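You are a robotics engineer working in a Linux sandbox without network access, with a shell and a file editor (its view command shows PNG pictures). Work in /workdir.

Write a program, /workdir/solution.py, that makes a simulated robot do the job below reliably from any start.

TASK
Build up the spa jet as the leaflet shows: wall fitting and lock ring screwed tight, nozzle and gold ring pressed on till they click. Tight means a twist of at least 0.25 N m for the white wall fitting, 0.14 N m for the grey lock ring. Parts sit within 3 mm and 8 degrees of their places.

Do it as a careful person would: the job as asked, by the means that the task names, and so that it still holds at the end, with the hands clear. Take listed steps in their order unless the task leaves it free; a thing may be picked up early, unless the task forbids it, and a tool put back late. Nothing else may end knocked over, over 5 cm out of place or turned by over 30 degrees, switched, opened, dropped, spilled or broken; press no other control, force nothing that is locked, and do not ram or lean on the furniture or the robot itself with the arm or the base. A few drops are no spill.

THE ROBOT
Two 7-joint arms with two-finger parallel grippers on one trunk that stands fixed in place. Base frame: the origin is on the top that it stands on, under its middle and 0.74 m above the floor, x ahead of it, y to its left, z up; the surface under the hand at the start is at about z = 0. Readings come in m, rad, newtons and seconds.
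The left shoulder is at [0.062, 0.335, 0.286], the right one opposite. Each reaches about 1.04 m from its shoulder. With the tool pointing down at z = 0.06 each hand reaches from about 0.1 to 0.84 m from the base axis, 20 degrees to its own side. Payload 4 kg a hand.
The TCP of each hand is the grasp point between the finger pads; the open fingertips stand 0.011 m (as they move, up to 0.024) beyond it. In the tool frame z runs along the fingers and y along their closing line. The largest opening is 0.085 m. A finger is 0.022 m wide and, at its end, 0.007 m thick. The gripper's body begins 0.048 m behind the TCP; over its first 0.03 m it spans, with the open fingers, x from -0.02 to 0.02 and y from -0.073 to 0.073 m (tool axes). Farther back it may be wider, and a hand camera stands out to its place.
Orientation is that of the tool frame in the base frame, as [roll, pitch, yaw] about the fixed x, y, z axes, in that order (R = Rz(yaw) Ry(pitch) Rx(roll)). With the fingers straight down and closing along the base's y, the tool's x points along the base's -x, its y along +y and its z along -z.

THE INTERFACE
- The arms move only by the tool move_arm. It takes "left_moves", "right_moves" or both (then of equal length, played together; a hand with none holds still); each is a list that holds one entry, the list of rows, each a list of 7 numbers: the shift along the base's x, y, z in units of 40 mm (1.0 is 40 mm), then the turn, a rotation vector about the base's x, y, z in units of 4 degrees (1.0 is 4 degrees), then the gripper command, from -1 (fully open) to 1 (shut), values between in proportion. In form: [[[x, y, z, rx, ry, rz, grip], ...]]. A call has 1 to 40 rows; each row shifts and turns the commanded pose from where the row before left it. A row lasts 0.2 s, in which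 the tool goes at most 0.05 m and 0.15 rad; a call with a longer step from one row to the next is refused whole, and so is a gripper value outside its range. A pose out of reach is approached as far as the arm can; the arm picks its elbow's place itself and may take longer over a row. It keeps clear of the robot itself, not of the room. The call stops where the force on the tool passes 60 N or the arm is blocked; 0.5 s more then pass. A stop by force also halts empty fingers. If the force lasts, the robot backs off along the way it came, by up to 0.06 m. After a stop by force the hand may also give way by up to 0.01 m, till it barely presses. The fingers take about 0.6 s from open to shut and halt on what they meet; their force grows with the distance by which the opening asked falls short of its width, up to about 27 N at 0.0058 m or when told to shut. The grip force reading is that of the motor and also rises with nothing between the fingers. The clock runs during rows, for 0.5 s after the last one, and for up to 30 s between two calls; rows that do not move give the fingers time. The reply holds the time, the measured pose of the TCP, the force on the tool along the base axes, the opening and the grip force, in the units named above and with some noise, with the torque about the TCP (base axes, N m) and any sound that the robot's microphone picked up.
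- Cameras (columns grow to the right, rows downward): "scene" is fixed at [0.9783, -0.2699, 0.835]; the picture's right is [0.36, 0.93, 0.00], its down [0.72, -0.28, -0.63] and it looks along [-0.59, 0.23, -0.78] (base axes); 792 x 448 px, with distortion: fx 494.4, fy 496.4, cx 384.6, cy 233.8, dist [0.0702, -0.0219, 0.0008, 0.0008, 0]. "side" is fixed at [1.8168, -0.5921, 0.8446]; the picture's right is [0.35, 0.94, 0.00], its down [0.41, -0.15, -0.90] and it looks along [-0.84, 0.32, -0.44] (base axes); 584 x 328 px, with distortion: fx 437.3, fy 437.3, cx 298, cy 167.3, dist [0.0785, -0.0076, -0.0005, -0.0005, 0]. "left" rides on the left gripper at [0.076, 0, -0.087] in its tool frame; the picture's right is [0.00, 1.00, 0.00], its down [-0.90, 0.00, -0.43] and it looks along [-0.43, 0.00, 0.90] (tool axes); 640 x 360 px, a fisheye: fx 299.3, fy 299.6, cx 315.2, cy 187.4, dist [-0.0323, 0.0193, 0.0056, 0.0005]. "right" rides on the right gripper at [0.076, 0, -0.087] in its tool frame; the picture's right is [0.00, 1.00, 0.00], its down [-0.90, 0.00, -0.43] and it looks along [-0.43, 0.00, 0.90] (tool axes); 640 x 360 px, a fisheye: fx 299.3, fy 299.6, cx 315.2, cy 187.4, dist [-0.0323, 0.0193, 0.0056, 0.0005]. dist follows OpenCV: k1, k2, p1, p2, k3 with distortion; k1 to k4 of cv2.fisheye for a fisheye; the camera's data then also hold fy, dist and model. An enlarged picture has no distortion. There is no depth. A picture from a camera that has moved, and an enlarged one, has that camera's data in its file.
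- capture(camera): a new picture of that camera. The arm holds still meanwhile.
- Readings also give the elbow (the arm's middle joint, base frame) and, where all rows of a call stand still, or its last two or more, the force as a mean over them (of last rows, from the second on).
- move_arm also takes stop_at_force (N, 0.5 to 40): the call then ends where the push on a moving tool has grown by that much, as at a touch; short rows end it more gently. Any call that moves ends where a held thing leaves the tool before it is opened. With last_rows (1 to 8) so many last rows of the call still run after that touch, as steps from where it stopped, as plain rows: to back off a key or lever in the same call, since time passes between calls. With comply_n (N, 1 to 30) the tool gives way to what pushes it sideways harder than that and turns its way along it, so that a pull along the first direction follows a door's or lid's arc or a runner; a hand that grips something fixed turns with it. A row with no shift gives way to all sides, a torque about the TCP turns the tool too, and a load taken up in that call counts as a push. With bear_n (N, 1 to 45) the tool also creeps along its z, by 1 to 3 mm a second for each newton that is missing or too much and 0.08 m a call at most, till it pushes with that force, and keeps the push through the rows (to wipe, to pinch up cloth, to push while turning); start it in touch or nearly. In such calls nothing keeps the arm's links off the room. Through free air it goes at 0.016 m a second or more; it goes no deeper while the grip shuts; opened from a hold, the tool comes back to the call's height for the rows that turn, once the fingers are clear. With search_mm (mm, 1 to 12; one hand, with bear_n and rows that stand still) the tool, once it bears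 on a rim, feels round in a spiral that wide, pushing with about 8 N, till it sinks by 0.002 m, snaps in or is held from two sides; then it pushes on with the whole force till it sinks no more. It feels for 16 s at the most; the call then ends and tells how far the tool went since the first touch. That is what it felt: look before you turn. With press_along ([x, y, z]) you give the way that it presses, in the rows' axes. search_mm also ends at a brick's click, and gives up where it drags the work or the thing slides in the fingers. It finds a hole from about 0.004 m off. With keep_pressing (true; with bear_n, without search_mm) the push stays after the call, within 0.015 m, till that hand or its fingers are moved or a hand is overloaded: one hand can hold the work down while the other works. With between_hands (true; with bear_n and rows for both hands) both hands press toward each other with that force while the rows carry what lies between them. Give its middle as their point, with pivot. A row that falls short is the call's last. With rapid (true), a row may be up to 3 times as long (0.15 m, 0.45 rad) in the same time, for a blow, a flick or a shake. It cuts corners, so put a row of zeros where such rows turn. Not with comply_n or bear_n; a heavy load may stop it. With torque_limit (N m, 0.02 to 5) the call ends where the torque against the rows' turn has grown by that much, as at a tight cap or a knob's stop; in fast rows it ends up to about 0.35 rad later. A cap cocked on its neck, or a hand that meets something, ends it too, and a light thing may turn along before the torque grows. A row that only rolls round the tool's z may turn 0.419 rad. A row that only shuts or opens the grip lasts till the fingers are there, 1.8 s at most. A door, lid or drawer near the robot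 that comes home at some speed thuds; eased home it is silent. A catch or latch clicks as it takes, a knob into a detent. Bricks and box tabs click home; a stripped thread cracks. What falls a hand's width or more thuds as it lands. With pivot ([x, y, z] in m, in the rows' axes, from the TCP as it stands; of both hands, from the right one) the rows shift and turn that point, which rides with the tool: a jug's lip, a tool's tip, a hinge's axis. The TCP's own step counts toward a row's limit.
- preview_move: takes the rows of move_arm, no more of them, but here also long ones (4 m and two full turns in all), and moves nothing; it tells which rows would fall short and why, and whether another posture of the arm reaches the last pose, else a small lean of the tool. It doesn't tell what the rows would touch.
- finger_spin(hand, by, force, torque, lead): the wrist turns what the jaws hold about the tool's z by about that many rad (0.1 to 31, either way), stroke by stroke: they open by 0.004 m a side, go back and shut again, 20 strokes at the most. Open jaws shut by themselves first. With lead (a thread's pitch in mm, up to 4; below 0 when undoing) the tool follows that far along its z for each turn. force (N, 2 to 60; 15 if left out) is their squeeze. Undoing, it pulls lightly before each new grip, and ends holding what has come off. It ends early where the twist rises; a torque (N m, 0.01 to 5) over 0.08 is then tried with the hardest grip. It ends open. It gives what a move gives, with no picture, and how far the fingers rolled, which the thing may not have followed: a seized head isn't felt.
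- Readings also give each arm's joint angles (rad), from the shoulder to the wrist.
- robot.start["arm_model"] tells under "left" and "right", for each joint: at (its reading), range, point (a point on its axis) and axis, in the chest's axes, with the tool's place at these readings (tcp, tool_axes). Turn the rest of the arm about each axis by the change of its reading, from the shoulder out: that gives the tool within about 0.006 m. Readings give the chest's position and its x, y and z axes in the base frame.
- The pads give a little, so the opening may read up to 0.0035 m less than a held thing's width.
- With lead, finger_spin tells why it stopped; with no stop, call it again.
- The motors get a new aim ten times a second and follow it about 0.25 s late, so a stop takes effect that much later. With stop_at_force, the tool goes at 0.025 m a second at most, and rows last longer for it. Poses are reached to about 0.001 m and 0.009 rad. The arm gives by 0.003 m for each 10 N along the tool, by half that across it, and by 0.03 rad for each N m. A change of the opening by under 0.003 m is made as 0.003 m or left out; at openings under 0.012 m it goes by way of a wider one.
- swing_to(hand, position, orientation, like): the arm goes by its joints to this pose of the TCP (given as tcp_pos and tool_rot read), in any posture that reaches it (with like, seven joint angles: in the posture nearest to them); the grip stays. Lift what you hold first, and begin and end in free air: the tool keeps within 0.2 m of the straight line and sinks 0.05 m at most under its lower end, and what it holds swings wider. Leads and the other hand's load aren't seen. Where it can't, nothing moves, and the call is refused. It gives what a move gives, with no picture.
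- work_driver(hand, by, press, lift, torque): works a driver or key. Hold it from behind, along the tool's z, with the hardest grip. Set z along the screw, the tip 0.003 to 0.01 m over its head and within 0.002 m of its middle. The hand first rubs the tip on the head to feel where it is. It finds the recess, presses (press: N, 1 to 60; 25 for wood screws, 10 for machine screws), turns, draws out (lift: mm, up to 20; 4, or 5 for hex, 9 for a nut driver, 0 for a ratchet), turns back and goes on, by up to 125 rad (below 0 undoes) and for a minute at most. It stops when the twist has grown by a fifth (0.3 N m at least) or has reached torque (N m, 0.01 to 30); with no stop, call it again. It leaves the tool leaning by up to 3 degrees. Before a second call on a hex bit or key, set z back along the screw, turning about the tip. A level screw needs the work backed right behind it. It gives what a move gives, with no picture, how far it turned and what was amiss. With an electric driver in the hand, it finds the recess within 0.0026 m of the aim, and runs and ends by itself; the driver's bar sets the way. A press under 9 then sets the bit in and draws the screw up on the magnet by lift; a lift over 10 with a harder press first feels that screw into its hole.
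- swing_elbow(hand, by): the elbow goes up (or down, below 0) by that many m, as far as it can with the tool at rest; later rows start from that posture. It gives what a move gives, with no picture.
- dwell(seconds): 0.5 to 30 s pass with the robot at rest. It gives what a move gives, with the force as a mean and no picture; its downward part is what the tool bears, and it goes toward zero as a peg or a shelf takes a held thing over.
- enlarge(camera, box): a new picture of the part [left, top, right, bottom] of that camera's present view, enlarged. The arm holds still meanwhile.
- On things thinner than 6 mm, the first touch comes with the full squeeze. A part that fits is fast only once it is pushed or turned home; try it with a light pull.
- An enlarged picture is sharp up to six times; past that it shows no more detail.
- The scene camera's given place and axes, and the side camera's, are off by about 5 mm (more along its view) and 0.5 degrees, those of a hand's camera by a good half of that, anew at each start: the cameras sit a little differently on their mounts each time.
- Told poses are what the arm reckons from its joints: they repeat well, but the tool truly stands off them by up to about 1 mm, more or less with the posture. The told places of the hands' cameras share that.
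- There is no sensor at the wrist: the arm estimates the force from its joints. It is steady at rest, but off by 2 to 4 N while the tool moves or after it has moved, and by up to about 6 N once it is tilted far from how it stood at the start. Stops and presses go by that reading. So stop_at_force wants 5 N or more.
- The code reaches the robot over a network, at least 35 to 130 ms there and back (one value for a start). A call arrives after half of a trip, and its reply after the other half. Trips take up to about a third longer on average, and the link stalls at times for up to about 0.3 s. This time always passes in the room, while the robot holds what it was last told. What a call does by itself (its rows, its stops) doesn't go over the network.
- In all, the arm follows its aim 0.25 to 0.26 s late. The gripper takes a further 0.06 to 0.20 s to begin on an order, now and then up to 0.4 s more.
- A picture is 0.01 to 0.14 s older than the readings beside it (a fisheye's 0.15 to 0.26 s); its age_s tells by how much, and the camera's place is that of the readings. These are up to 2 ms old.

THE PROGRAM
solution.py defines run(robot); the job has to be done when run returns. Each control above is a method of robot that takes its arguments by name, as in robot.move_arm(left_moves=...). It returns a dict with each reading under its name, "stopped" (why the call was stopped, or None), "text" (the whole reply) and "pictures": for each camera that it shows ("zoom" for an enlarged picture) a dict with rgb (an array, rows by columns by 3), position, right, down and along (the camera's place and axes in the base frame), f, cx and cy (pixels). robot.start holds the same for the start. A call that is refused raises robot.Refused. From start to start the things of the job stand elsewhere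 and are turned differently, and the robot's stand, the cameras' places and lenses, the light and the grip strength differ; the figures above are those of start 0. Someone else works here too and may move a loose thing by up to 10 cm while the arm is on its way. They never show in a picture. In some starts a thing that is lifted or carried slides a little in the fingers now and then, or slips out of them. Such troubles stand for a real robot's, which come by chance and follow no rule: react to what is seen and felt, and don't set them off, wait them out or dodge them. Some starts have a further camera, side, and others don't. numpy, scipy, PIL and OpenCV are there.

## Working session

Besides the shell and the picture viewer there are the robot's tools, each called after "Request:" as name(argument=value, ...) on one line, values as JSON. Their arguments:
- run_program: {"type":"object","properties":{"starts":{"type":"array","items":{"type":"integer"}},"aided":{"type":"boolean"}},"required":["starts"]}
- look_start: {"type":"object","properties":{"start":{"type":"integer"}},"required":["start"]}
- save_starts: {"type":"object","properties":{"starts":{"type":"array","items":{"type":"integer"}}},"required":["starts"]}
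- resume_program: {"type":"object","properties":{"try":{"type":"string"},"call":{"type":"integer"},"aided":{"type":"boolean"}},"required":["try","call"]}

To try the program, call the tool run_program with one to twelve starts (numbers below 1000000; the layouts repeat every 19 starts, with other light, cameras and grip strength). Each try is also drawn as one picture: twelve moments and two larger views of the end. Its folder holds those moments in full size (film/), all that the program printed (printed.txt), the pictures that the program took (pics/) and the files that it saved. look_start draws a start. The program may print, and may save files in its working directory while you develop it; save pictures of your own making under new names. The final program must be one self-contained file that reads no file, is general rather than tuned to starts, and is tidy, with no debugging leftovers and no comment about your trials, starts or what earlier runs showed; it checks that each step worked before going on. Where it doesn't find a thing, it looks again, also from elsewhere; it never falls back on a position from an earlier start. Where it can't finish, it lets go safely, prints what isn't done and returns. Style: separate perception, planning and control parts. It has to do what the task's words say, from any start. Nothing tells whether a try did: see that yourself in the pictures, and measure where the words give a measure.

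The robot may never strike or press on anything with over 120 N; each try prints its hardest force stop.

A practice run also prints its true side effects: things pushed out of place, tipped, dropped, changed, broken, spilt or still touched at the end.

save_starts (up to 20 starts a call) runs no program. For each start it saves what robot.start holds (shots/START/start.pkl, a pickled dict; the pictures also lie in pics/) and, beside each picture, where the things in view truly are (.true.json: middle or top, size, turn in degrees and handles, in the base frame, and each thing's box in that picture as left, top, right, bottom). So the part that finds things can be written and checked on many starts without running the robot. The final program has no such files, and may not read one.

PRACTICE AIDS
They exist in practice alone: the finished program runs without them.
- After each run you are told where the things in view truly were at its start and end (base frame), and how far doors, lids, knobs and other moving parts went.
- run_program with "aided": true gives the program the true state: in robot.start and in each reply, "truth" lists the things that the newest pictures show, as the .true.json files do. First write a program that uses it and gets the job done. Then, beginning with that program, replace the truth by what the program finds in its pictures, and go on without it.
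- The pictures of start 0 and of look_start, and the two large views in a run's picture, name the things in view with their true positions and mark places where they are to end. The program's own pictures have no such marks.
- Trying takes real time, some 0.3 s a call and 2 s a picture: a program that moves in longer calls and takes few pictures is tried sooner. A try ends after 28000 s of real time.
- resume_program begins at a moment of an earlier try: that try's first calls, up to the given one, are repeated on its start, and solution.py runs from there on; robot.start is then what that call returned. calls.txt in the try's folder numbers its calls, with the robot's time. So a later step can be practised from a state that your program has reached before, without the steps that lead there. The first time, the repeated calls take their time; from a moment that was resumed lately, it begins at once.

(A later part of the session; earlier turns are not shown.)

```bash
cd /workdir && ls && wc -l src/*.py dev/*.py && cat build.sh && cat src/a_base.py src/b_models.py
```

```text
__pycache__
build.sh
dev
mont.py
pics
runs
sh.py
shots
solution.py
src
start0
v
    91 src/a_base.py
   215 src/b_models.py
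   499 src/c_perception.py
   403 src/d_planning.py
   211 src/e_control.py
   460 src/f_job.py
    62 dev/aid.py
    17 dev/base.py
    17 dev/data.py
    15 dev/e1.py
    21 dev/e2.py
    26 dev/e3.py
    19 dev/e4.py
    15 dev/e5.py
    34 dev/e6.py
    32 dev/e7.py
    50 dev/e8.py
    27 dev/e9.py
     9 dev/ed.py
    26 dev/fake.py
    19 dev/geo.py
    80 dev/hook.py
    36 dev/kin0.py
    80 dev/l0.py
    44 dev/lib0.py
    56 dev/meas.py
    22 dev/meas2.py
     7 dev/meas3.py
    18 dev/ov.py
    17 dev/show.py
    55 dev/sim.py
     6 dev/vw.py
  2689 total
#!/bin/bash
cd /workdir; cat src/[a-z]_*.py "$@" > solution.py; python3 -m py_compile solution.py
"""Builds up the spa jet: nozzle, gasket, wall fitting, ball seat, eyeball, lock ring, gold ring.

The file has five parts: the models of things and tool, perception, planning, control, and the job.
Lengths are in metres and angles in radians, in the robot's base frame unless a name says otherwise.
A tool pose is (x, y, z, yaw, lean): the jaws' closing line is always level, yaw is the heading of
the hand's camera, and lean tips the fingers from straight down toward that heading.
"""
import contextlib
import copy
import math
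from dataclasses import dataclass, field

import cv2
import numpy as np
from scipy.optimize import least_squares
from scipy.spatial.transform import Rotation

MM = 0.001
DEG = math.pi / 180
UP = np.array([0.0, 0.0, 1.0])
HANDS = ("left", "right")

FULL_OPENING = 0.085
PAD_HALF_WIDTH = 0.011
CAMERA_IN_TOOL = np.array([0.076, 0.0, -0.087])
CAMERA_AXES = np.array([[0.0, -0.902, -0.431], [1.0, 0.0, 0.0], [0.0, -0.431, 0.902]])


class Trouble(Exception):
    """A step did not work out."""


class OutOfReach(Trouble):
    """There is no safe route for a move."""


class Lost(Trouble):
    """A thing can't be found, so that trying again is of no use."""


def unit(vector):
    return np.asarray(vector, float) / np.linalg.norm(vector)


def heading(angle):
    return np.array([math.cos(angle), math.sin(angle), 0.0])


def wrap(angle):
    return (angle + math.pi) % (2 * math.pi) - math.pi


def turn(rotation_vector):
    return Rotation.from_rotvec(rotation_vector).as_matrix()


def ring(radius, height, count):
    angles = (np.arange(count) + 0.5) * 2 * math.pi / count
    return np.column_stack([radius * np.cos(angles), radius * np.sin(angles), np.full(count, height)])


def lattice(*values):
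    """All combinations of the values, one to a row."""
    return np.stack(np.meshgrid(*values, indexing="ij"), -1).reshape(-1, len(values))


def tool_axes(yaw, lean):
    """The tool's x, y and z as the columns of a matrix (or of many, for arrays of angles)."""
    cy, sy, cl, sl = np.broadcast_arrays(np.cos(yaw), np.sin(yaw), np.cos(lean), np.sin(lean))
    x = np.stack([-cy * cl, -sy * cl, -sl], -1)
    y = np.stack([-sy, cy, 0 * cy], -1)
    z = np.stack([cy * sl, sy * sl, -cl], -1)
    return np.stack([x, y, z], -1)


def pose_at(point, yaw, lean, in_tool=(0, 0, 0)):
    """The tool pose that puts a point of the tool frame at a point of the base frame."""
    return np.array([*(np.asarray(point) - tool_axes(yaw, lean) @ in_tool), yaw, lean])


def shifted(pose, shift):
    return np.array([*(pose[:3] + shift), *pose[3:]])


def backed_off(pose, distance):
    return shifted(pose, -distance * tool_axes(*pose[3:])[:, 2])


def fingertip_reach(opening):
    """How far the fingertips stand beyond the TCP: they swing forward as the jaws close."""
    return math.sqrt(0.057 ** 2 - (opening / 2 - 0.0052) ** 2) - 0.0326


# ======================================================================================
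# Models of the things
# ======================================================================================

TABLE, RED, BLUE, GOLD, WOOD, WHITE, GREY, BLACK, HIDDEN = range(9)


class Shape:
    """A turned part. Its outline is (radius, height) in mm, from the foot up the outside and down the inside."""
    CELL = 0.2 * MM
    SPACING = 1.5 * MM

    def __init__(self, outline, colours=(), tilts=(0,), plain_below=-1):
        self.outline = np.array(outline, float) * MM
        self.radius, self.height = self.outline.max(0)
        self.colours, self.tilts = colours, np.array(tilts) * DEG
        solid = np.zeros((int(self.height / self.CELL) + 5, int(self.radius / self.CELL) + 5), np.uint8)
        cv2.fillPoly(solid, [np.round(self.outline / self.CELL).astype(np.int32) + [0, 2]], 1)
        self.solid = cv2.erode(solid, np.ones((3, 3), np.uint8)).astype(bool)
        sides = np.roll(self.outline, -1, 0) - self.outline
        lengths, slopes = np.linalg.norm(sides, axis=1), np.arctan2(sides[:, 1], sides[:, 0])
        faces = np.array([[*(corner + share * side), *side[::-1] * [1, -1] / length]
                          for corner, side, length in zip(self.outline, sides, lengths)
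                          for share in np.arange(0.5, max(1, length / self.SPACING)) * min(1, self.SPACING / length)])
        self.faces = faces[(np.abs(faces[:, 2]) > 0.05) & (faces[:, 1] > plain_below * MM)]
        sharp = (np.abs(wrap(slopes - np.roll(slopes, 1))) > 20 * DEG) & (self.outline[:, 1] > plain_below * MM)
        self.creases = np.vstack([ring(radius, height, math.ceil(2 * math.pi * radius / self.SPACING))
                                  for radius, height in self.outline[sharp]])

    def contains(self, points):
        rows = np.clip((points[..., 2] / self.CELL + 2.5).astype(int), 0, len(self.solid) - 1)
        columns = np.minimum((np.hypot(points[..., 0], points[..., 1]) / self.CELL + 0.5).astype(int),
                             self.solid.shape[1] - 1)
        return self.solid[rows, columns]

    def edges(self, eye):
        """Points on the creases and on the silhouette as seen from an eye, and the edges' directions there."""
        radius, height, outward, upward = self.faces.T
        cosine = (radius - upward * (eye[2] - height) / outward) / max(math.hypot(*eye[:2]), 1e-6)
        grazing = np.abs(cosine) < 1
        angles = math.atan2(eye[1], eye[0]) + np.outer([1, -1], np.arccos(cosine[grazing])).ravel()
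        faces = np.tile(self.faces[grazing], (2, 1))
        radial = np.column_stack([np.cos(angles), np.sin(angles), 0 * angles])
        points, normals = (radial * faces[:, [index]] + UP * faces[:, [index + 1]] for index in (0, 2))
        directions = np.vstack([np.cross(UP, self.creases), np.cross(normals, eye - points)])
        return np.vstack([self.creases, points]), directions / np.linalg.norm(directions, axis=1)[:, None]

    def foot_level(self, tilt):
        """How high the middle of the foot is over what the part rests on."""
        return (self.outline[:, 0] * math.sin(tilt) - self.outline[:, 1] * math.cos(tilt)).max()


BALL = [(12.5 * math.sin(angle), 17.3 - 12.5 * math.cos(angle)) for angle in np.linspace(34, 146, 13) * DEG]
SHAPES = {
    "body": Shape([(6.1, 55), (22, 55), (22, 79), (29, 79), (29, 84), (22.2, 84), (22.2, 86), (21.2, 87), (19.7, 87),
                   (18.8, 86.2), (18.8, 66), (7.6, 66), (6.1, 64.4)], plain_below=60),
    "nozzle": Shape([(3, 0), (4.7, 0), (5.8, 1), (5.8, 11.2), (8.2, 11.2), (8.2, 17.2), (6, 17.2), (6, 33.2), (5.2, 34),
                     (3, 34)], (BLUE,), (90, 0, 180)),
    "gasket": Shape([(23.4, 0), (29, 0), (29, 5), (23.4, 5), (22.6, 4.1), (22.6, 0.9)], (BLACK,)),
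    "fitting": Shape([(15, 0), (17, 0), (18, 1), (18, 14), (28.2, 14), (28.2, 20.5), (20.6, 20.5), (20.6, 33.9), (19.6, 35),
                      (17.2, 35), (16.4, 33.7), (16.4, 20.7), (9.4, 20.7), (9.4, 14.5), (15, 14.5)],
                     (WHITE,), (0, 180, 53, 119)),
    "seat": Shape([(7.7, 0), (15.3, 0), (16.05, 0.9), (16.05, 18), (12.8, 18), (7.7, 13)], (RED,), (0, 180, 90)),
    "eyeball": Shape([(4.4, 0), (6.9, 0), *BALL, (6.9, 41.5), (5.9, 42.5), (4.4, 42.5)],
                     (WHITE, GREY, BLACK, WOOD, GOLD), (0, 103, 180, 68)),
    "lock": Shape([(21, 0), (25, 0), (25, 29.5), (11, 29.5), (13, 24), (21, 18)], (GREY,), (0, 180, 90)),
    "gold": Shape([(25.3, 0), (28.9, 0), (28.9, 11.8), (27.6, 14.8), (15, 17.8), (12.4, 16.5), (12.4, 11.3), (25.3, 11.3)],
                  (GOLD,), (0, 180, 90)),
}
FLANGE_HEIGHT = 0.084
# Boxes as half length, half width and height. The air pipe runs beside the water pipe, on the body's left.
BOARD, BLOCK, REST = (0.085, 0.05, 0.012), (0.07, 0.03, 0.015), (0.04, 0.018, 0.008)
WATER_PIPE, AIR_PIPE = (0.071, 0.018, 0.05), (0.051, 0.011, 0.06)
AIR_PIPE_OFFSET = 0.027
PARTS = ("nozzle", "gasket", "fitting", "seat", "eyeball", "lock", "gold")


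@dataclass
class Thing:
    """Where a part is: the middle of its foot, the direction from its foot to its top, and how sure that is."""
    name: str
    foot: np.ndarray
    axis: np.ndarray = field(default_factory=UP.copy)
    doubt: float = 0.0

    @property
    def shape(self):
        return SHAPES[self.name]

    @property
    def middle(self):
        return self.at(self.shape.height / 2)

    @property
    def tilt(self):
        return math.acos(np.clip(self.axis[2], -1, 1))

    @property
    def top(self):
        return self.foot[2] + self.shape.foot_level(math.pi - self.tilt)

    @property
    def bottom(self):
        return self.foot[2] - self.shape.foot_level(self.tilt)

    @property
    def direction(self):
        """The heading that its top is tilted toward."""
        return math.atan2(self.axis[1], self.axis[0])

    @property
    def resting_tilt(self):
        """The nearest of the tilts that it can rest with."""
        return self.shape.tilts[np.abs(self.shape.tilts - self.tilt).argmin()]

    @property
    def spread(self):
        """The radius about its middle that it may take up on the table."""
        return math.hypot(self.shape.radius, math.sin(self.tilt) * self.shape.height / 2) + self.doubt

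    @property
    def axes(self):
        across = unit(np.cross(self.axis, np.eye(3)[np.abs(self.axis).argmin()]))
        return np.column_stack([across, np.cross(self.axis, across), self.axis])

    def at(self, height):
        return self.foot + height * self.axis

    def moved(self, rotation, shift):
        return Thing(self.name, rotation @ self.foot + shift, rotation @ self.axis, self.doubt)

    def shifted(self, shift):
        return self.moved(np.eye(3), shift)

    def turned(self, rotation_vector, pivot):
        rotation = turn(rotation_vector)
        return self.moved(rotation, pivot - rotation @ pivot)


def resting(name, middle, tilt=0.0, direction=0.0, level=0.0):
    """A part that rests with its middle over a point, its top tilted toward a direction."""
    shape, axis = SHAPES[name], math.sin(tilt) * heading(direction) + math.cos(tilt) * UP
    return Thing(name, np.array([*(middle[:2] - axis[:2] * shape.height / 2), level + shape.foot_level(tilt)]), axis)


def gap_to_box(balls, place, half_length, half_width, height):
    x, y, yaw = place
    dx, dy = balls[..., 0] - x, balls[..., 1] - y
    sides = np.stack([np.abs(dx * math.cos(yaw) + dy * math.sin(yaw)) - half_length,
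                      np.abs(dy * math.cos(yaw) - dx * math.sin(yaw)) - half_width, balls[..., 2] - height])
    return np.linalg.norm(np.maximum(sides, 0), axis=0) + np.minimum(sides.max(0), 0) - balls[..., 3]


def gap_to_cylinder(balls, centre, radius, height):
    sides = np.stack([np.hypot(balls[..., 0] - centre[0], balls[..., 1] - centre[1]) - radius, balls[..., 2] - height])
    return np.linalg.norm(np.maximum(sides, 0), axis=0) + np.minimum(sides.max(0), 0) - balls[..., 3]


class Scene:
    """What is known of the table. Places are (x, y, yaw); the yaws of leaflet and wall point to their backs."""

    def __init__(self):
        self.table = self.body = self.block = self.rest = self.leaflet = self.wall = None
        self.things = {}
        self.stack = [Thing("body", np.zeros(3))]

    @property
    def stack_top(self):
        return max(thing.top for thing in self.stack)

    @property
    def supports(self):
        """The flat things that a part may lie on, by name, each as its place and its box."""
        flats = {"board": (self.body, BOARD), "block": (self.block, BLOCK), "rest": (self.rest, REST)}
        return {name: flat for name, flat in flats.items() if flat[0] is not None}

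    @property
    def pipes(self):
        return [(self.body, WATER_PIPE), (self.body + AIR_PIPE_OFFSET * heading(self.body[2] + math.pi / 2), AIR_PIPE)]

    def levels_near(self, point, reach):
        """The heights of the supports within reach of a point, and the table's."""
        ball = np.array([*point[:2], 0, reach])
        return [box[2] for place, box in self.supports.values() if gap_to_box(ball, place, *box) < 0] + [0.0]

    def room_to_walls(self, balls):
        room = np.full(balls.shape[:-1], 1.0)
        if self.wall is not None:
            room = (self.wall[:2] - balls[..., :2]) @ heading(self.wall[2])[:2] - balls[..., 3] - 0.015
        if self.leaflet is not None:
            offset = balls[..., :2] - self.leaflet[:2]
            back, along = offset @ heading(self.leaflet[2])[:2], offset @ heading(self.leaflet[2] + math.pi / 2)[:2]
            z = balls[..., 2]
            section = np.maximum.reduce([0.495 * z - 0.869 * (back + 0.096), back - 0.096, z - 0.265])
            sides = np.stack([section, np.abs(along) - 0.21])
            wedge = np.linalg.norm(np.maximum(sides, 0), axis=0) + np.minimum(sides.max(0), 0)
            room = np.minimum(room, wedge - balls[..., 3] - 0.012)
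        return room

    def room_to_body(self, balls):
        return np.minimum.reduce([gap_to_box(balls, place, *box) - 0.003 for place, box in self.pipes]
                                 + [gap_to_cylinder(balls, self.body, 0.029, self.stack_top) - 0.005])

    def room(self, balls, ignore=()):
        """Room that each ball has to spare beside the safety margins; below 0 it is too close."""
        gaps = [self.room_to_walls(balls)]
        gaps += [gap_to_box(balls, place, *box) - 0.003 for name, (place, box) in self.supports.items() if name not in ignore]
        if self.body is not None:
            gaps.append(self.room_to_body(balls))
        for name, thing in self.things.items():
            if name not in ignore:
                gaps.append(gap_to_cylinder(balls, thing.middle, thing.spread, thing.top) - 0.004)
        return np.minimum.reduce(gaps)
```

```bash
cd /workdir && cat src/c_perception.py
```

```text
# ======================================================================================
# Perception
# ======================================================================================

# Each kind of surface as the logarithm of red/green, blue/green and green, less the green table's.
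PALETTE = [(TABLE, 0, 0, 0), (TABLE, 0, 0, -0.5), (RED, 0.82, -0.05, -0.7), (BLUE, -0.18, 0.45, -0.3),
           (GOLD, 0.24, -0.27, 0), (GOLD, 0.12, -0.36, -0.3), (WOOD, 0.33, -0.15, 0), (WOOD, 0.38, -0.17, -0.5),
           (WHITE, 0.17, 0.09, 0.2), (WHITE, 0.18, 0.08, -0.1), (GREY, 0.14, 0.145, -0.05), (GREY, 0.14, 0.13, -0.45),
           (BLACK, 0.15, 0.1, -0.95)]


class View:
    """A picture and its camera. The mount corrects the camera's told place: a shift and a turn in its own axes."""

    def __init__(self, picture, mount=np.zeros(6)):
        told = np.column_stack([picture[key] for key in ("right", "down", "along")])
        self.eye, self.axes = np.array(picture["position"]) + told @ mount[:3], told @ turn(mount[3:])
        self.rgb = picture["rgb"]
        self.size = np.array(self.rgb.shape[1::-1])
        self.focal = np.array([picture["f"], picture.get("fy", picture["f"])])
        self.centre = np.array([picture["cx"], picture["cy"]])
        self.fisheye = picture.get("model") == "fisheye"
        self.dist = picture.get("dist", np.zeros(4))
        self.kinds = None

    def project(self, points):
        local = (points - self.eye) @ self.axes
        across = np.maximum(np.hypot(local[..., 0], local[..., 1]), 1e-9)
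        angle = np.arctan2(across, local[..., 2])
        plain = angle if self.fisheye else np.tan(np.minimum(angle, 1.0))
        terms = self.dist[:4] if self.fisheye else self.dist[:2]
        radius = plain * np.polyval([*terms[::-1], 1], plain ** 2)
        radius = np.where(angle < (1.1 if self.fisheye else 1.0), radius, 10.0)
        return self.centre + self.focal * local[..., :2] * (radius / across)[..., None]

    def shows(self, pixels, border=0):
        return ((pixels >= border) & (pixels <= self.size - 1 - border)).all(-1)

    def pixels_per_metre(self, points):
        return self.focal[0] / np.linalg.norm(points - self.eye, axis=-1)

    def classify(self, robot_balls, jaws=None):
        """Tells the kind of surface at each pixel. What the robot covers counts as hidden."""
        light = np.log(cv2.GaussianBlur(self.rgb.astype(np.float32), (0, 0), 0.7) + 6)
        tints = np.dstack([light[..., 0] - light[..., 1], light[..., 2] - light[..., 1], 0.12 * light[..., 1]])
        green = (tints[..., 0] + tints[..., 1] < -0.18) & (light[..., 1] > 3.6)
        tints -= np.median(tints[green], axis=0) if green.mean() > 0.01 else np.float32([-0.17, -0.14, 0.6])
        palette = np.float32(PALETTE)[:, 1:] * np.float32([1, 1, 0.12])
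        nearest = (2 * tints @ palette.T - (palette ** 2).sum(1)).argmax(2)
        self.kinds = np.uint8([entry[0] for entry in PALETTE])[nearest]
        darker = cv2.morphologyEx(light.max(2), cv2.MORPH_BLACKHAT, np.ones((9, 9), np.uint8))
        self.kinds[(darker > 0.28) & ~np.isin(self.kinds, (RED, BLUE))] = BLACK
        self.kinds[self.rgb.max(2) < 8] = HIDDEN
        for finger in jaws.fingers() if jaws else ():
            self.hide(finger)
        for ball in robot_balls:
            distance = np.linalg.norm(ball[:3] - self.eye)
            if distance > 1.5 * ball[3]:
                self.hide(ball[:3] + ring(1.1 * ball[3], 0, 12) @ Thing("", ball[:3], unit(ball[:3] - self.eye)).axes.T)
        return self

    def copy(self):
        other = copy.copy(self)
        other.kinds = self.kinds.copy()
        return other

    def hide(self, points):
        pixels = self.project(points)
        pixels = pixels[np.abs(pixels).max(1) < 2500]
        if len(pixels) > 2:
            hull = cv2.convexHull(np.round(pixels).astype(np.int32))
            cv2.fillConvexPoly(self.kinds, hull, HIDDEN)
            cv2.polylines(self.kinds, [hull], True, HIDDEN, 3)

    def kind_at(self, points):
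        pixels = self.project(points)
        columns, rows = np.moveaxis(np.clip(np.round(pixels).astype(int), 0, self.size - 1), -1, 0)
        return np.where(self.shows(pixels), self.kinds[rows, columns], HIDDEN)


# ---- Finding things by their colours -------------------------------------------------

def placed(points, places):
    """Points of a thing's own frame as they stand at each of the places (x, y, yaw)."""
    x, y, yaw = np.atleast_2d(places).T[:, :, None]
    return np.stack(np.broadcast_arrays(x + points[:, 0] * np.cos(yaw) - points[:, 1] * np.sin(yaw),
                                        y + points[:, 0] * np.sin(yaw) + points[:, 1] * np.cos(yaw), points[:, 2]), -1)


def share_showing(views, points, kinds, unseen=0.0):
    """The share of the points (last axis) at which the views show one of the kinds; sharper views count more."""
    wanted = np.isin(np.arange(HIDDEN + 1), kinds)
    hits, weights = 0.0, 0.0
    for view in views:
        shown, weight = view.kind_at(points), view.pixels_per_metre(points[..., 0, :]) ** 2
        hits = hits + weight * wanted[shown].mean(-1)
        weights = weights + weight * (shown != HIDDEN).mean(-1)
    return (hits + 1e4 * unseen) / (weights + 1e4)


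def agreement(views, places, pattern):
    """How well a pattern, a list of (points, kinds expected there), shows at each of the places."""
    scores = np.ones(len(places))
    for index, (points, kinds) in enumerate(pattern):
        alive = scores > 0.12
        scores[~alive] = 0
        scores[alive] *= share_showing(views, placed(points, places[alive]), kinds, unseen=0.6 * bool(index))
    return scores


def polish(views, place, pattern, step, yaw_step):
    """The middle of the best places around a place, and their score."""
    offsets = np.arange(-4, 5)
    places = place + lattice(step * offsets, step * offsets, yaw_step * offsets if yaw_step else [0])
    scores = agreement(views, places, pattern)
    return places[scores >= 0.96 * scores.max()].mean(0), scores.max()


def all_but(*kinds):
    return [kind for kind in range(HIDDEN) if kind not in kinds]


def sides_of(half_length, half_width, height):
    """Points along the long sides of a box, and points along its ends."""
    along, across = np.linspace(-0.8, 0.8, 5), np.linspace(-0.6, 0.6, 3)
    return (lattice(along * half_length, [-half_width, half_width], [height]),
            lattice([-half_length, half_length], across * half_width, [height]))


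def box_pattern(half_length, half_width, height, margin, inside):
    return ([(points, inside) for points in sides_of(half_length - margin, half_width - margin, height)]
            + [(points, all_but(WOOD)) for points in sides_of(half_length + margin, half_width + margin, height / 2)])


def leaflet_face(across, heights):
    """Points in the plane of the leaflet's front face; the leaflet's own x points to its back."""
    points = lattice([0], across, heights)
    points[:, 0] = -0.096 + 0.57 * points[:, 2]
    return points


def leaflet_pattern(margin):
    along, heights = np.linspace(-0.19, 0.19, 8), [0.02, 0.05, 0.08, 0.11]
    paper = (WHITE, GREY)
    return [(leaflet_face(along, [margin]), paper), (lattice([-0.096 - margin], along, [0]), [TABLE]),
            (leaflet_face([margin - 0.21, 0.21 - margin], heights), paper),
            (leaflet_face([-margin - 0.21, 0.21 + margin], heights), [TABLE]),
            (leaflet_face(along[::2], [0.06, 0.14, 0.22]), all_but(TABLE))]


def find_table(views):
    """The table's extent, as its lowest and highest x and y."""
    steps = np.arange(-200, 320) * 0.005
    points = lattice(steps, steps, [0])[:, None]
    green = np.uint8(share_showing(views, points, [TABLE]) > 0.5).reshape(len(steps), -1)
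    green = cv2.morphologyEx(green, cv2.MORPH_OPEN, np.ones((5, 5), np.uint8))
    _, patches, stats, _ = cv2.connectedComponentsWithStats(cv2.dilate(green, np.ones((25, 25), np.uint8)))
    if len(stats) < 2:
        return None
    green[patches != 1 + stats[1:, cv2.CC_STAT_AREA].argmax()] = 0
    return np.array([steps[np.flatnonzero(green.sum(axis) >= 12)[[0, -1]]] for axis in (1, 0)]).T


def on_table(table, step, border=0.0):
    return lattice(*(np.arange(low + border, high - border, step) for low, high in table.T), [0.0])


def find_box(views, starts, yaws, patterns, step):
    """The best place for a thing of two patterns, a lenient one for the search and a close one; else None."""
    places = np.vstack([starts + [0, 0, yaw] for yaw in yaws])
    scores = agreement(views, places, patterns[0])
    if not scores.max(initial=0) > 0.12:
        return None
    place, _ = polish(views, places[scores.argmax()], patterns[0], step / 2, (yaws[1] - yaws[0]) / 3)
    closer, score = polish(views, place, patterns[1], step / 4, (yaws[1] - yaws[0]) / 6)
    return closer if score > 0.12 else place


def find_leaflet(views, table):
    starts = on_table(table, 0.02, border=0.07)
    starts = starts[share_showing(views, placed(ring(0.03, 0.05, 4), starts), [TABLE], unseen=0.0) < 0.4]
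    return find_box(views, starts, np.arange(48) * 7.5 * DEG, [leaflet_pattern(0.018), leaflet_pattern(0.006)], 0.02)


def wall_behind(leaflet, table):
    """The wall runs along the table's edge behind the leaflet."""
    direction = round(leaflet[2] / (math.pi / 2)) * math.pi / 2
    return np.array([*table[(table @ heading(direction)[:2]).argmax()], direction])


def hide_leaflet(views, leaflet):
    section = np.array([[-0.098, 0, 0], [0.098, 0, 0], [0.055, 0, 0.27]])
    corners = np.vstack([section + [0, across, 0] for across in np.linspace(-0.214, 0.214, 9)])
    outline = np.vstack([corners, (corners + np.roll(corners.reshape(-1, 3, 3), 1, 1).reshape(-1, 3)) / 2])
    for view in views:
        for first in range(0, 24, 3):
            strip = np.r_[first:first + 6, 27 + first:33 + first]
            view.hide(placed(outline[strip], leaflet)[0])


def find_body(views, table):
    starts = on_table(table, 0.008)
    starts = starts[share_showing(views, placed(ring(0.024, FLANGE_HEIGHT, 8), starts), (WHITE, GREY)) > 0.6]
    length, width, height = BOARD
    patterns = [[(ring(0.029 - margin, FLANGE_HEIGHT, 12), (WHITE, GREY)),
                 (lattice([margin - length, length - margin], [margin - width, -0.025, 0.025, width - margin], [height]),
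                  (WOOD, GOLD)),
                 (lattice(np.linspace(-0.07, 0.07, 6), [margin - width, width - margin], [height]), all_but(TABLE)),
                 *[(points, all_but(WOOD)) for points in sides_of(length + margin, width + margin, height / 2)]]
                for margin in (0.008, 0.004)]
    place = find_box(views, starts, np.arange(18) * 10 * DEG, patterns, 0.008)
    if place is None:
        return None
    places = place + np.outer([0, 1], [0, 0, math.pi])
    air_pipe = lattice([-0.045, -0.038, 0.038, 0.045], AIR_PIPE_OFFSET + np.array([0, 0.005]), [0.052])
    return places[share_showing(views, placed(air_pipe, places), (WHITE, GREY)).argmax()]


def find_block(views, table):
    starts = on_table(table, 0.008)
    starts = starts[share_showing(views, placed(ring(0.018, 0.015, 8), starts), (WOOD, GOLD)) > 0.7]
    patterns = [box_pattern(*BLOCK, margin, (WOOD, GOLD)) for margin in (0.008, 0.004)]
    return find_box(views, starts, np.arange(18) * 10 * DEG, patterns, 0.008)


def find_rest(views, gasket):
    """The wooden rest under a gasket, or None if the gasket lies on the table."""
    starts = lattice(gasket.foot[0] + np.arange(-3, 4) * 0.004, gasket.foot[1] + np.arange(-3, 4) * 0.004, [0.0])
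    patterns = [[(lattice([-0.04 + margin, -0.012, 0.012, 0.04 - margin], [margin - 0.018, 0.018 - margin], [0.008]), (WOOD, GOLD)),
                 *[(points, all_but(WOOD, GOLD)) for points in sides_of(0.04 + margin, 0.018 + margin, 0.006)]]
                for margin in (0.005, 0.002)]
    return find_box(views, starts, np.arange(18) * 10 * DEG, patterns, 0.004)


def part_pattern(name):
    shape = SHAPES[name]
    if name == "gasket":
        return [(ring(0.026, 0.011, 16), (BLACK, GREY)), (ring(0.012, 0.006, 8), all_but(BLACK, GREY)),
                (ring(0.038, 0.006, 12), all_but(BLACK, GREY))]
    height = 0.009 if name == "nozzle" else 0.6 * shape.height
    inside = np.vstack([ring(share * shape.radius, height, 8) for share in (0.5, 0.8)])
    around = ring(math.hypot(shape.radius, shape.height / 2) + 0.008, height / 2, 16)
    alike = (WHITE, GREY, BLACK) if name in ("fitting", "lock") else shape.colours
    return [(inside, shape.colours), *2 * [(around, all_but(*alike))]]


def find_part(views, name, starts, count=3):
    """The places, best first, where the views show the colours of a part."""
    pattern, found = part_pattern(name), []
    starts = starts[share_showing(views, placed(pattern[0][0][::4], starts), pattern[0][1]) > 0.2]
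    scores = agreement(views, starts, pattern)
    for points, _ in (pattern[0], pattern[-1]):
        scores *= np.max([(view.kind_at(placed(points, starts)) != HIDDEN).mean(1) for view in views], axis=0) ** 2
    while len(found) < count and scores.max(initial=0) > 0.1:
        best = starts[scores.argmax()]
        found.append(polish(views, best, pattern, 0.0015, 0)[0])
        scores[np.linalg.norm(starts - best, axis=1) < 0.02 + SHAPES[name].radius] = 0
    return found


def hide_box(views, place, box, margin):
    corners = lattice(np.linspace(-1, 1, 3) * (box[0] + margin), np.array([-1, 1]) * (box[1] + margin), [0, box[2]])
    for view in views:
        view.hide(placed(corners, place)[0])


def hide_cylinder(views, centre, radius, height):
    for view in views:
        view.hide([*centre[:2], 0] + np.vstack([ring(radius, level, 12) for level in (0, height)]))


def sight(views, scene, name, starts):
    """The places where the views show a part, best first.

    What is known and might look like the part is covered; places on the wooden supports come last.
    """
    views = [view.copy() for view in views]
    if scene.leaflet is not None:
        hide_leaflet(views, scene.leaflet)
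    inside = ((starts[:, :2] > scene.table[0] + 0.03) & (starts[:, :2] < scene.table[1] - 0.03)).all(1)
    if name in ("seat", "nozzle"):
        return find_part(views, name, starts[inside])
    for place, box in scene.pipes:
        hide_box(views, place, box, 0.003)
    hide_cylinder(views, scene.body, 0.032, scene.stack_top)
    for thing in scene.things.values():
        if thing.name != name:
            hide_cylinder(views, thing.middle, thing.spread + 0.004, thing.top)
    anywhere = find_part(views, name, starts[inside])
    for support in {"gasket": ("board", "block"), "fitting": ("board",), "lock": ("board",)}.get(name, scene.supports):
        if support in scene.supports:
            hide_box(views, *scene.supports[support], 0.006)
    found = find_part(views, name, starts[inside])
    return found + [place for place in anywhere if all(np.linalg.norm(place - other) > 0.02 for other in found)]


def around(point, reach, step=0.003):
    offsets = np.arange(-reach, reach + step / 2, step)
    return lattice(point[0] + offsets, point[1] + offsets, [0.0])


def note_sighting(views, scene, name, place):
    scene.things[name] = resting(name, place)
    scene.things[name].doubt = 0.016 if name == "nozzle" else 0.008
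    if name == "gasket":
        scene.rest = find_rest(views, scene.things[name])
        scene.things[name].foot[2] = 0.0 if scene.rest is None else REST[2]


def follow_moved_parts(view, scene, leave_out):
    """Notes anew the parts whose places the view shows as bare table."""
    for name, thing in list(scene.things.items()):
        if name != leave_out and share_showing([view], thing.middle + ring(0.6 * thing.shape.radius, 0, 12), [TABLE]) > 0.85:
            for place in sight([view], scene, name, around(thing.middle, 0.12, 0.004))[:1]:
                note_sighting([view], scene, name, place)


# ---- Measuring things by their edges -------------------------------------------------

@dataclass
class Jaws:
    """The gripper as it stood for a picture."""
    tcp: np.ndarray
    axes: np.ndarray
    opening: float

    def fingers(self):
        """Points around each finger."""
        points = lattice([-0.015, 0, 0.015], self.opening / 2 + np.array([-0.004, 0.017]),
                         fingertip_reach(self.opening) + np.array([0.004, -0.02, -0.045]))
        return [self.tcp + (points * [1, side, 1]) @ self.axes.T for side in (-1, 1)]

    def contains(self, points):
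        x, y, z = np.moveaxis(np.abs((points - self.tcp) @ self.axes + [0, 0, 1]) - [0, self.opening / 2, 1], -1, 0)
        back = fingertip_reach(self.opening) - z
        finger = (x < 0.012) & (y > -0.0005) & (y < np.where(back < 0.005, 0.008, 0.016)) & (back > -0.001)
        return finger | ((x < 0.021) & (y < 0.04) & (back > 0.032))


class Gauge:
    """Measures turned parts in an enlarged picture by laying their edges on the picture's."""

    def __init__(self, view, jaws=None, others=()):
        self.view, self.jaws, self.others = view, jaws, list(others)
        self.image = cv2.GaussianBlur(np.sqrt(view.rgb.astype(np.float32)) * 22, (0, 0), 1.3)
        self.maps = None

    def visible_edges(self, thing):
        """Points of a thing's edges that the picture shows, their pixels, and the edges' normals in the picture."""
        axes, eye = thing.axes, self.view.eye
        points, directions = thing.shape.edges((eye - thing.foot) @ axes)
        points, directions = thing.foot + points @ axes.T, directions @ axes.T
        rays = (eye - points) / np.linalg.norm(eye - points, axis=1)[:, None]
        pixels = self.view.project(points)
        seen = self.view.shows(pixels, border=6)
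        near, far = np.arange(0.6, 60, 0.7) * MM, np.arange(1, 100, 1.6) * MM
        for solid, steps in [(thing, near)] + [(other, far) for other in self.others]:
            probes = ((points[seen] - solid.foot) @ solid.axes)[:, None] + steps[:, None] * (rays[seen] @ solid.axes)[:, None]
            seen[seen] = ~solid.shape.contains(probes).any(1)
        if self.jaws is not None:
            seen[seen] = ~self.jaws.contains(points[seen, None] + (1.4 * far[:, None] - far[0]) * rays[seen, None]).any(1)
        along = self.view.project(points[seen] + 1e-5 * directions[seen]) - pixels[seen]
        return points[seen], pixels[seen], along[:, ::-1] * [1, -1] / np.maximum(np.linalg.norm(along, axis=1), 1e-9)[:, None]

    def edge_maps(self, scale):
        """For eight directions, how clearly an edge runs that way at each pixel of a smaller copy."""
        small = cv2.GaussianBlur(cv2.resize(self.image, None, fx=scale, fy=scale, interpolation=cv2.INTER_AREA), (0, 0), 0.6)
        across, down = cv2.Sobel(small, -1, 1, 0) / 8, cv2.Sobel(small, -1, 0, 1) / 8
        slopes = np.array([np.linalg.norm(math.cos(angle) * across + math.sin(angle) * down, axis=2)
                           for angle in np.arange(8) * math.pi / 8])
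        clear = np.maximum(slopes - 1.5 * np.roll(slopes, 4, 0), 0)
        return [cv2.GaussianBlur(cv2.dilate(layer / (layer + 3), np.ones((2, 2))), (0, 0), 0.8) for layer in clear]

    def slide(self, thing, reach):
        """Shifts a thing in the level plane, by up to about the reach, to where its edges show best."""
        density = self.view.pixels_per_metre(thing.middle)
        if self.maps is None:
            scale = min(1.0, 1 / (0.5 * MM * density))
            self.maps = scale, [np.pad(layer, 100) for layer in self.edge_maps(scale)]
        scale, maps = self.maps
        _, pixels, normals = self.visible_edges(thing)
        if len(pixels) < 20:
            return thing, 0.0
        span = min(100, math.ceil(reach * density * scale))
        bins = np.round(np.arctan2(normals[:, 1], normals[:, 0]) * 8 / math.pi).astype(int) % 8
        corners = np.round((pixels + 0.5) * scale).astype(int) + 100 - span
        total = sum(maps[index][row:row + 2 * span + 1, column:column + 2 * span + 1]
                    for index, (column, row) in zip(bins, corners)) / len(bins)
        shift = (np.array(np.unravel_index(total.argmax(), total.shape))[::-1] - span) / scale
        moves = self.view.project(thing.middle + MM * np.eye(3)[:2]) - self.view.project(thing.middle)
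        return thing.shifted(MM * np.append(np.linalg.solve(moves.T, shift), 0)), total.max()

    def offsets(self, pixels, normals, reach):
        """How far along each normal the picture's nearest clear edge lies, and how strong it is."""
        steps = np.arange(-math.ceil(reach) - 2, math.ceil(reach) + 3)
        probes = np.float32(pixels[:, None] + steps[:, None] * normals[:, None])
        values = cv2.remap(self.image, probes[..., 0], probes[..., 1], cv2.INTER_LINEAR, borderMode=cv2.BORDER_REPLICATE)
        slopes = np.linalg.norm(values[:, 2:] - values[:, :-2], axis=2) / 2
        before, here, after = slopes[:, :-2], slopes[:, 1:-1], slopes[:, 2:]
        peaks = np.where((here >= before) & (here > after), here, 0)
        best = np.arange(len(pixels)), (peaks / (peaks + 2) * np.exp(-0.5 * (steps[2:-2] / reach) ** 2)).argmax(1)
        between = (after - before)[best] / 2 / np.maximum((2 * here - before - after)[best], 1e-6)
        return steps[2:-2][best[1]] + np.clip(between, -0.5, 0.5), peaks[best]

    def settle(self, guess, freedoms, reaches=(1.6, 1.0, 0.6, 0.4, 0.4)):
        """Fits a thing's edges to the picture's. Gives the thing and the share of its edges that are found.

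        Each freedom is a shift and a turn about the thing's middle, as large as the guess may be off.
        """
        thing, amounts, freedoms = guess, np.zeros(len(freedoms)), np.array(freedoms, float)
        density = self.view.pixels_per_metre(guess.middle) * MM
        for reach in reaches:
            points, pixels, normals = self.visible_edges(thing)
            if len(points) < 20:
                return guess, 0.0
            offsets, strengths = self.offsets(pixels, normals, reach * density)
            offsets, trust = offsets / density, strengths ** 2 / (strengths ** 2 + 1)
            moves = freedoms[:, None, :3] + np.cross(freedoms[:, None, 3:], points - thing.middle)
            slopes = (((self.view.project(points + 0.01 * moves) - pixels) * normals).sum(2) / (0.01 * density)).T
            step = np.zeros(len(freedoms))
            for _ in range(4):
                weights = trust / (1 + ((offsets - slopes @ step) / (0.4 * reach)) ** 2) * 4000 / len(points)
                step = np.linalg.solve((slopes.T * weights) @ slopes + np.eye(len(step)), (slopes.T * weights) @ offsets - amounts)
            amounts += step
            shift, rotation = np.split(amounts @ freedoms, 2)
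            thing = guess.turned(rotation, guess.middle).shifted(shift)
        return thing, float(np.mean(trust * (np.abs(offsets - slopes @ step) < 0.35)))

    def choose(self, guesses, freedoms, handicaps=0.0):
        """The best fit that any of the guesses leads to without sliding, and the share of its edges that are found."""
        fits = [self.settle(guess, freedoms, (1.0, 0.6, 0.4, 0.4)) for guess in guesses]
        return fits[np.argmax(np.array([quality for _, quality in fits]) - handicaps)]

    def measure(self, guesses, reach, freedoms_of, finalists=3):
        """The best fit that any of the guesses leads to, and the share of its edges that are found."""
        slid = sorted((self.slide(guess, reach) for guess in guesses), key=lambda entry: -entry[1])
        fits = []
        for thing, _ in slid[:finalists]:
            thing, _ = self.slide(thing, 3 * MM)
            fits.append(self.settle(thing, freedoms_of(thing)))
        return max(fits, key=lambda fit: fit[1])


def freedoms(axes=np.eye(3), shifts=(0, 0, 0), turns=(0, 0, 0)):
    """Shifts (mm) along the columns of the axes and turns (degrees) about them."""
    rows = [[*(size * MM * axis), 0, 0, 0] for size, axis in zip(shifts, axes.T) if size]
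    return rows + [[0, 0, 0, *(size * DEG * axis)] for size, axis in zip(turns, axes.T) if size]


def resting_freedoms(thing):
    if abs(thing.tilt - thing.resting_tilt) > 12 * DEG:
        return askew_freedoms(thing)
    if abs(thing.axis[2]) > 0.999:
        return freedoms(shifts=(5, 5, 0.3))
    level = heading(thing.direction)
    return freedoms(np.column_stack([level, np.cross(UP, level), UP]), (5, 5, 0.3), (0, 2, 10))


def askew_freedoms(thing):
    return freedoms(shifts=(5, 5, 3)) + freedoms(thing.axes, turns=(8, 8, 0))


def held_freedoms(name, tool, across, along, tip):
    """How a part may move in the jaws: in the plane of the pads, and the gasket, held by its wall, also out of it."""
    by_wall = name == "gasket"
    return freedoms(tool, (across, across if by_wall else 0.2, along), (tip if by_wall else 0.5, tip, 0))


def resting_guesses(name, place, level):
    """A part at a place in each of the ways that it can rest."""
    return [resting(name, place, tilt, direction, level) for tilt in SHAPES[name].tilts
            for direction in (np.arange(24) * 15 * DEG if math.sin(tilt) > 0.1 else [0.0])]


def askew_guesses(name, point, eye):
    """A part with any tilt, at several heights along the line from a point to the eye."""
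    guesses = []
    for tilt in np.arange(10, 90 if name == "gasket" else 180, 16) * DEG:
        for direction in np.linspace(0, 2 * math.pi, math.ceil(22 * math.sin(tilt)) + 2, endpoint=False):
            for level in (0.0, 0.012, 0.026, 0.042):
                thing = resting(name, point, tilt, direction, level)
                guesses.append(thing.shifted((eye - point) * [1, 1, 0] * (thing.middle[2] - point[2]) / (eye[2] - point[2])))
    return guesses


def fit_mount(sightings):
    """A hand camera's mount error and the body's place, from (picture, where the flange seems to be) pairs."""
    def errors(values):
        mount, flange = values[:6], np.array([*values[6:], FLANGE_HEIGHT])
        rows = [mount[:3] / 0.004, mount[3:] / (0.4 * DEG)]
        for picture, seeming in sightings:
            told, corrected = View(picture), View(picture, mount)
            miss = (seeming - told.eye) @ told.axes - (flange - corrected.eye) @ corrected.axes
            rows.append(miss / [0.0002, 0.0002, 0.0005])
        return np.concatenate(rows)
    fit = least_squares(errors, [*np.zeros(6), *np.mean([seeming[:2] for _, seeming in sightings], axis=0)], x_scale=MM)
    return fit.x[:6], fit.x[6:]
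```

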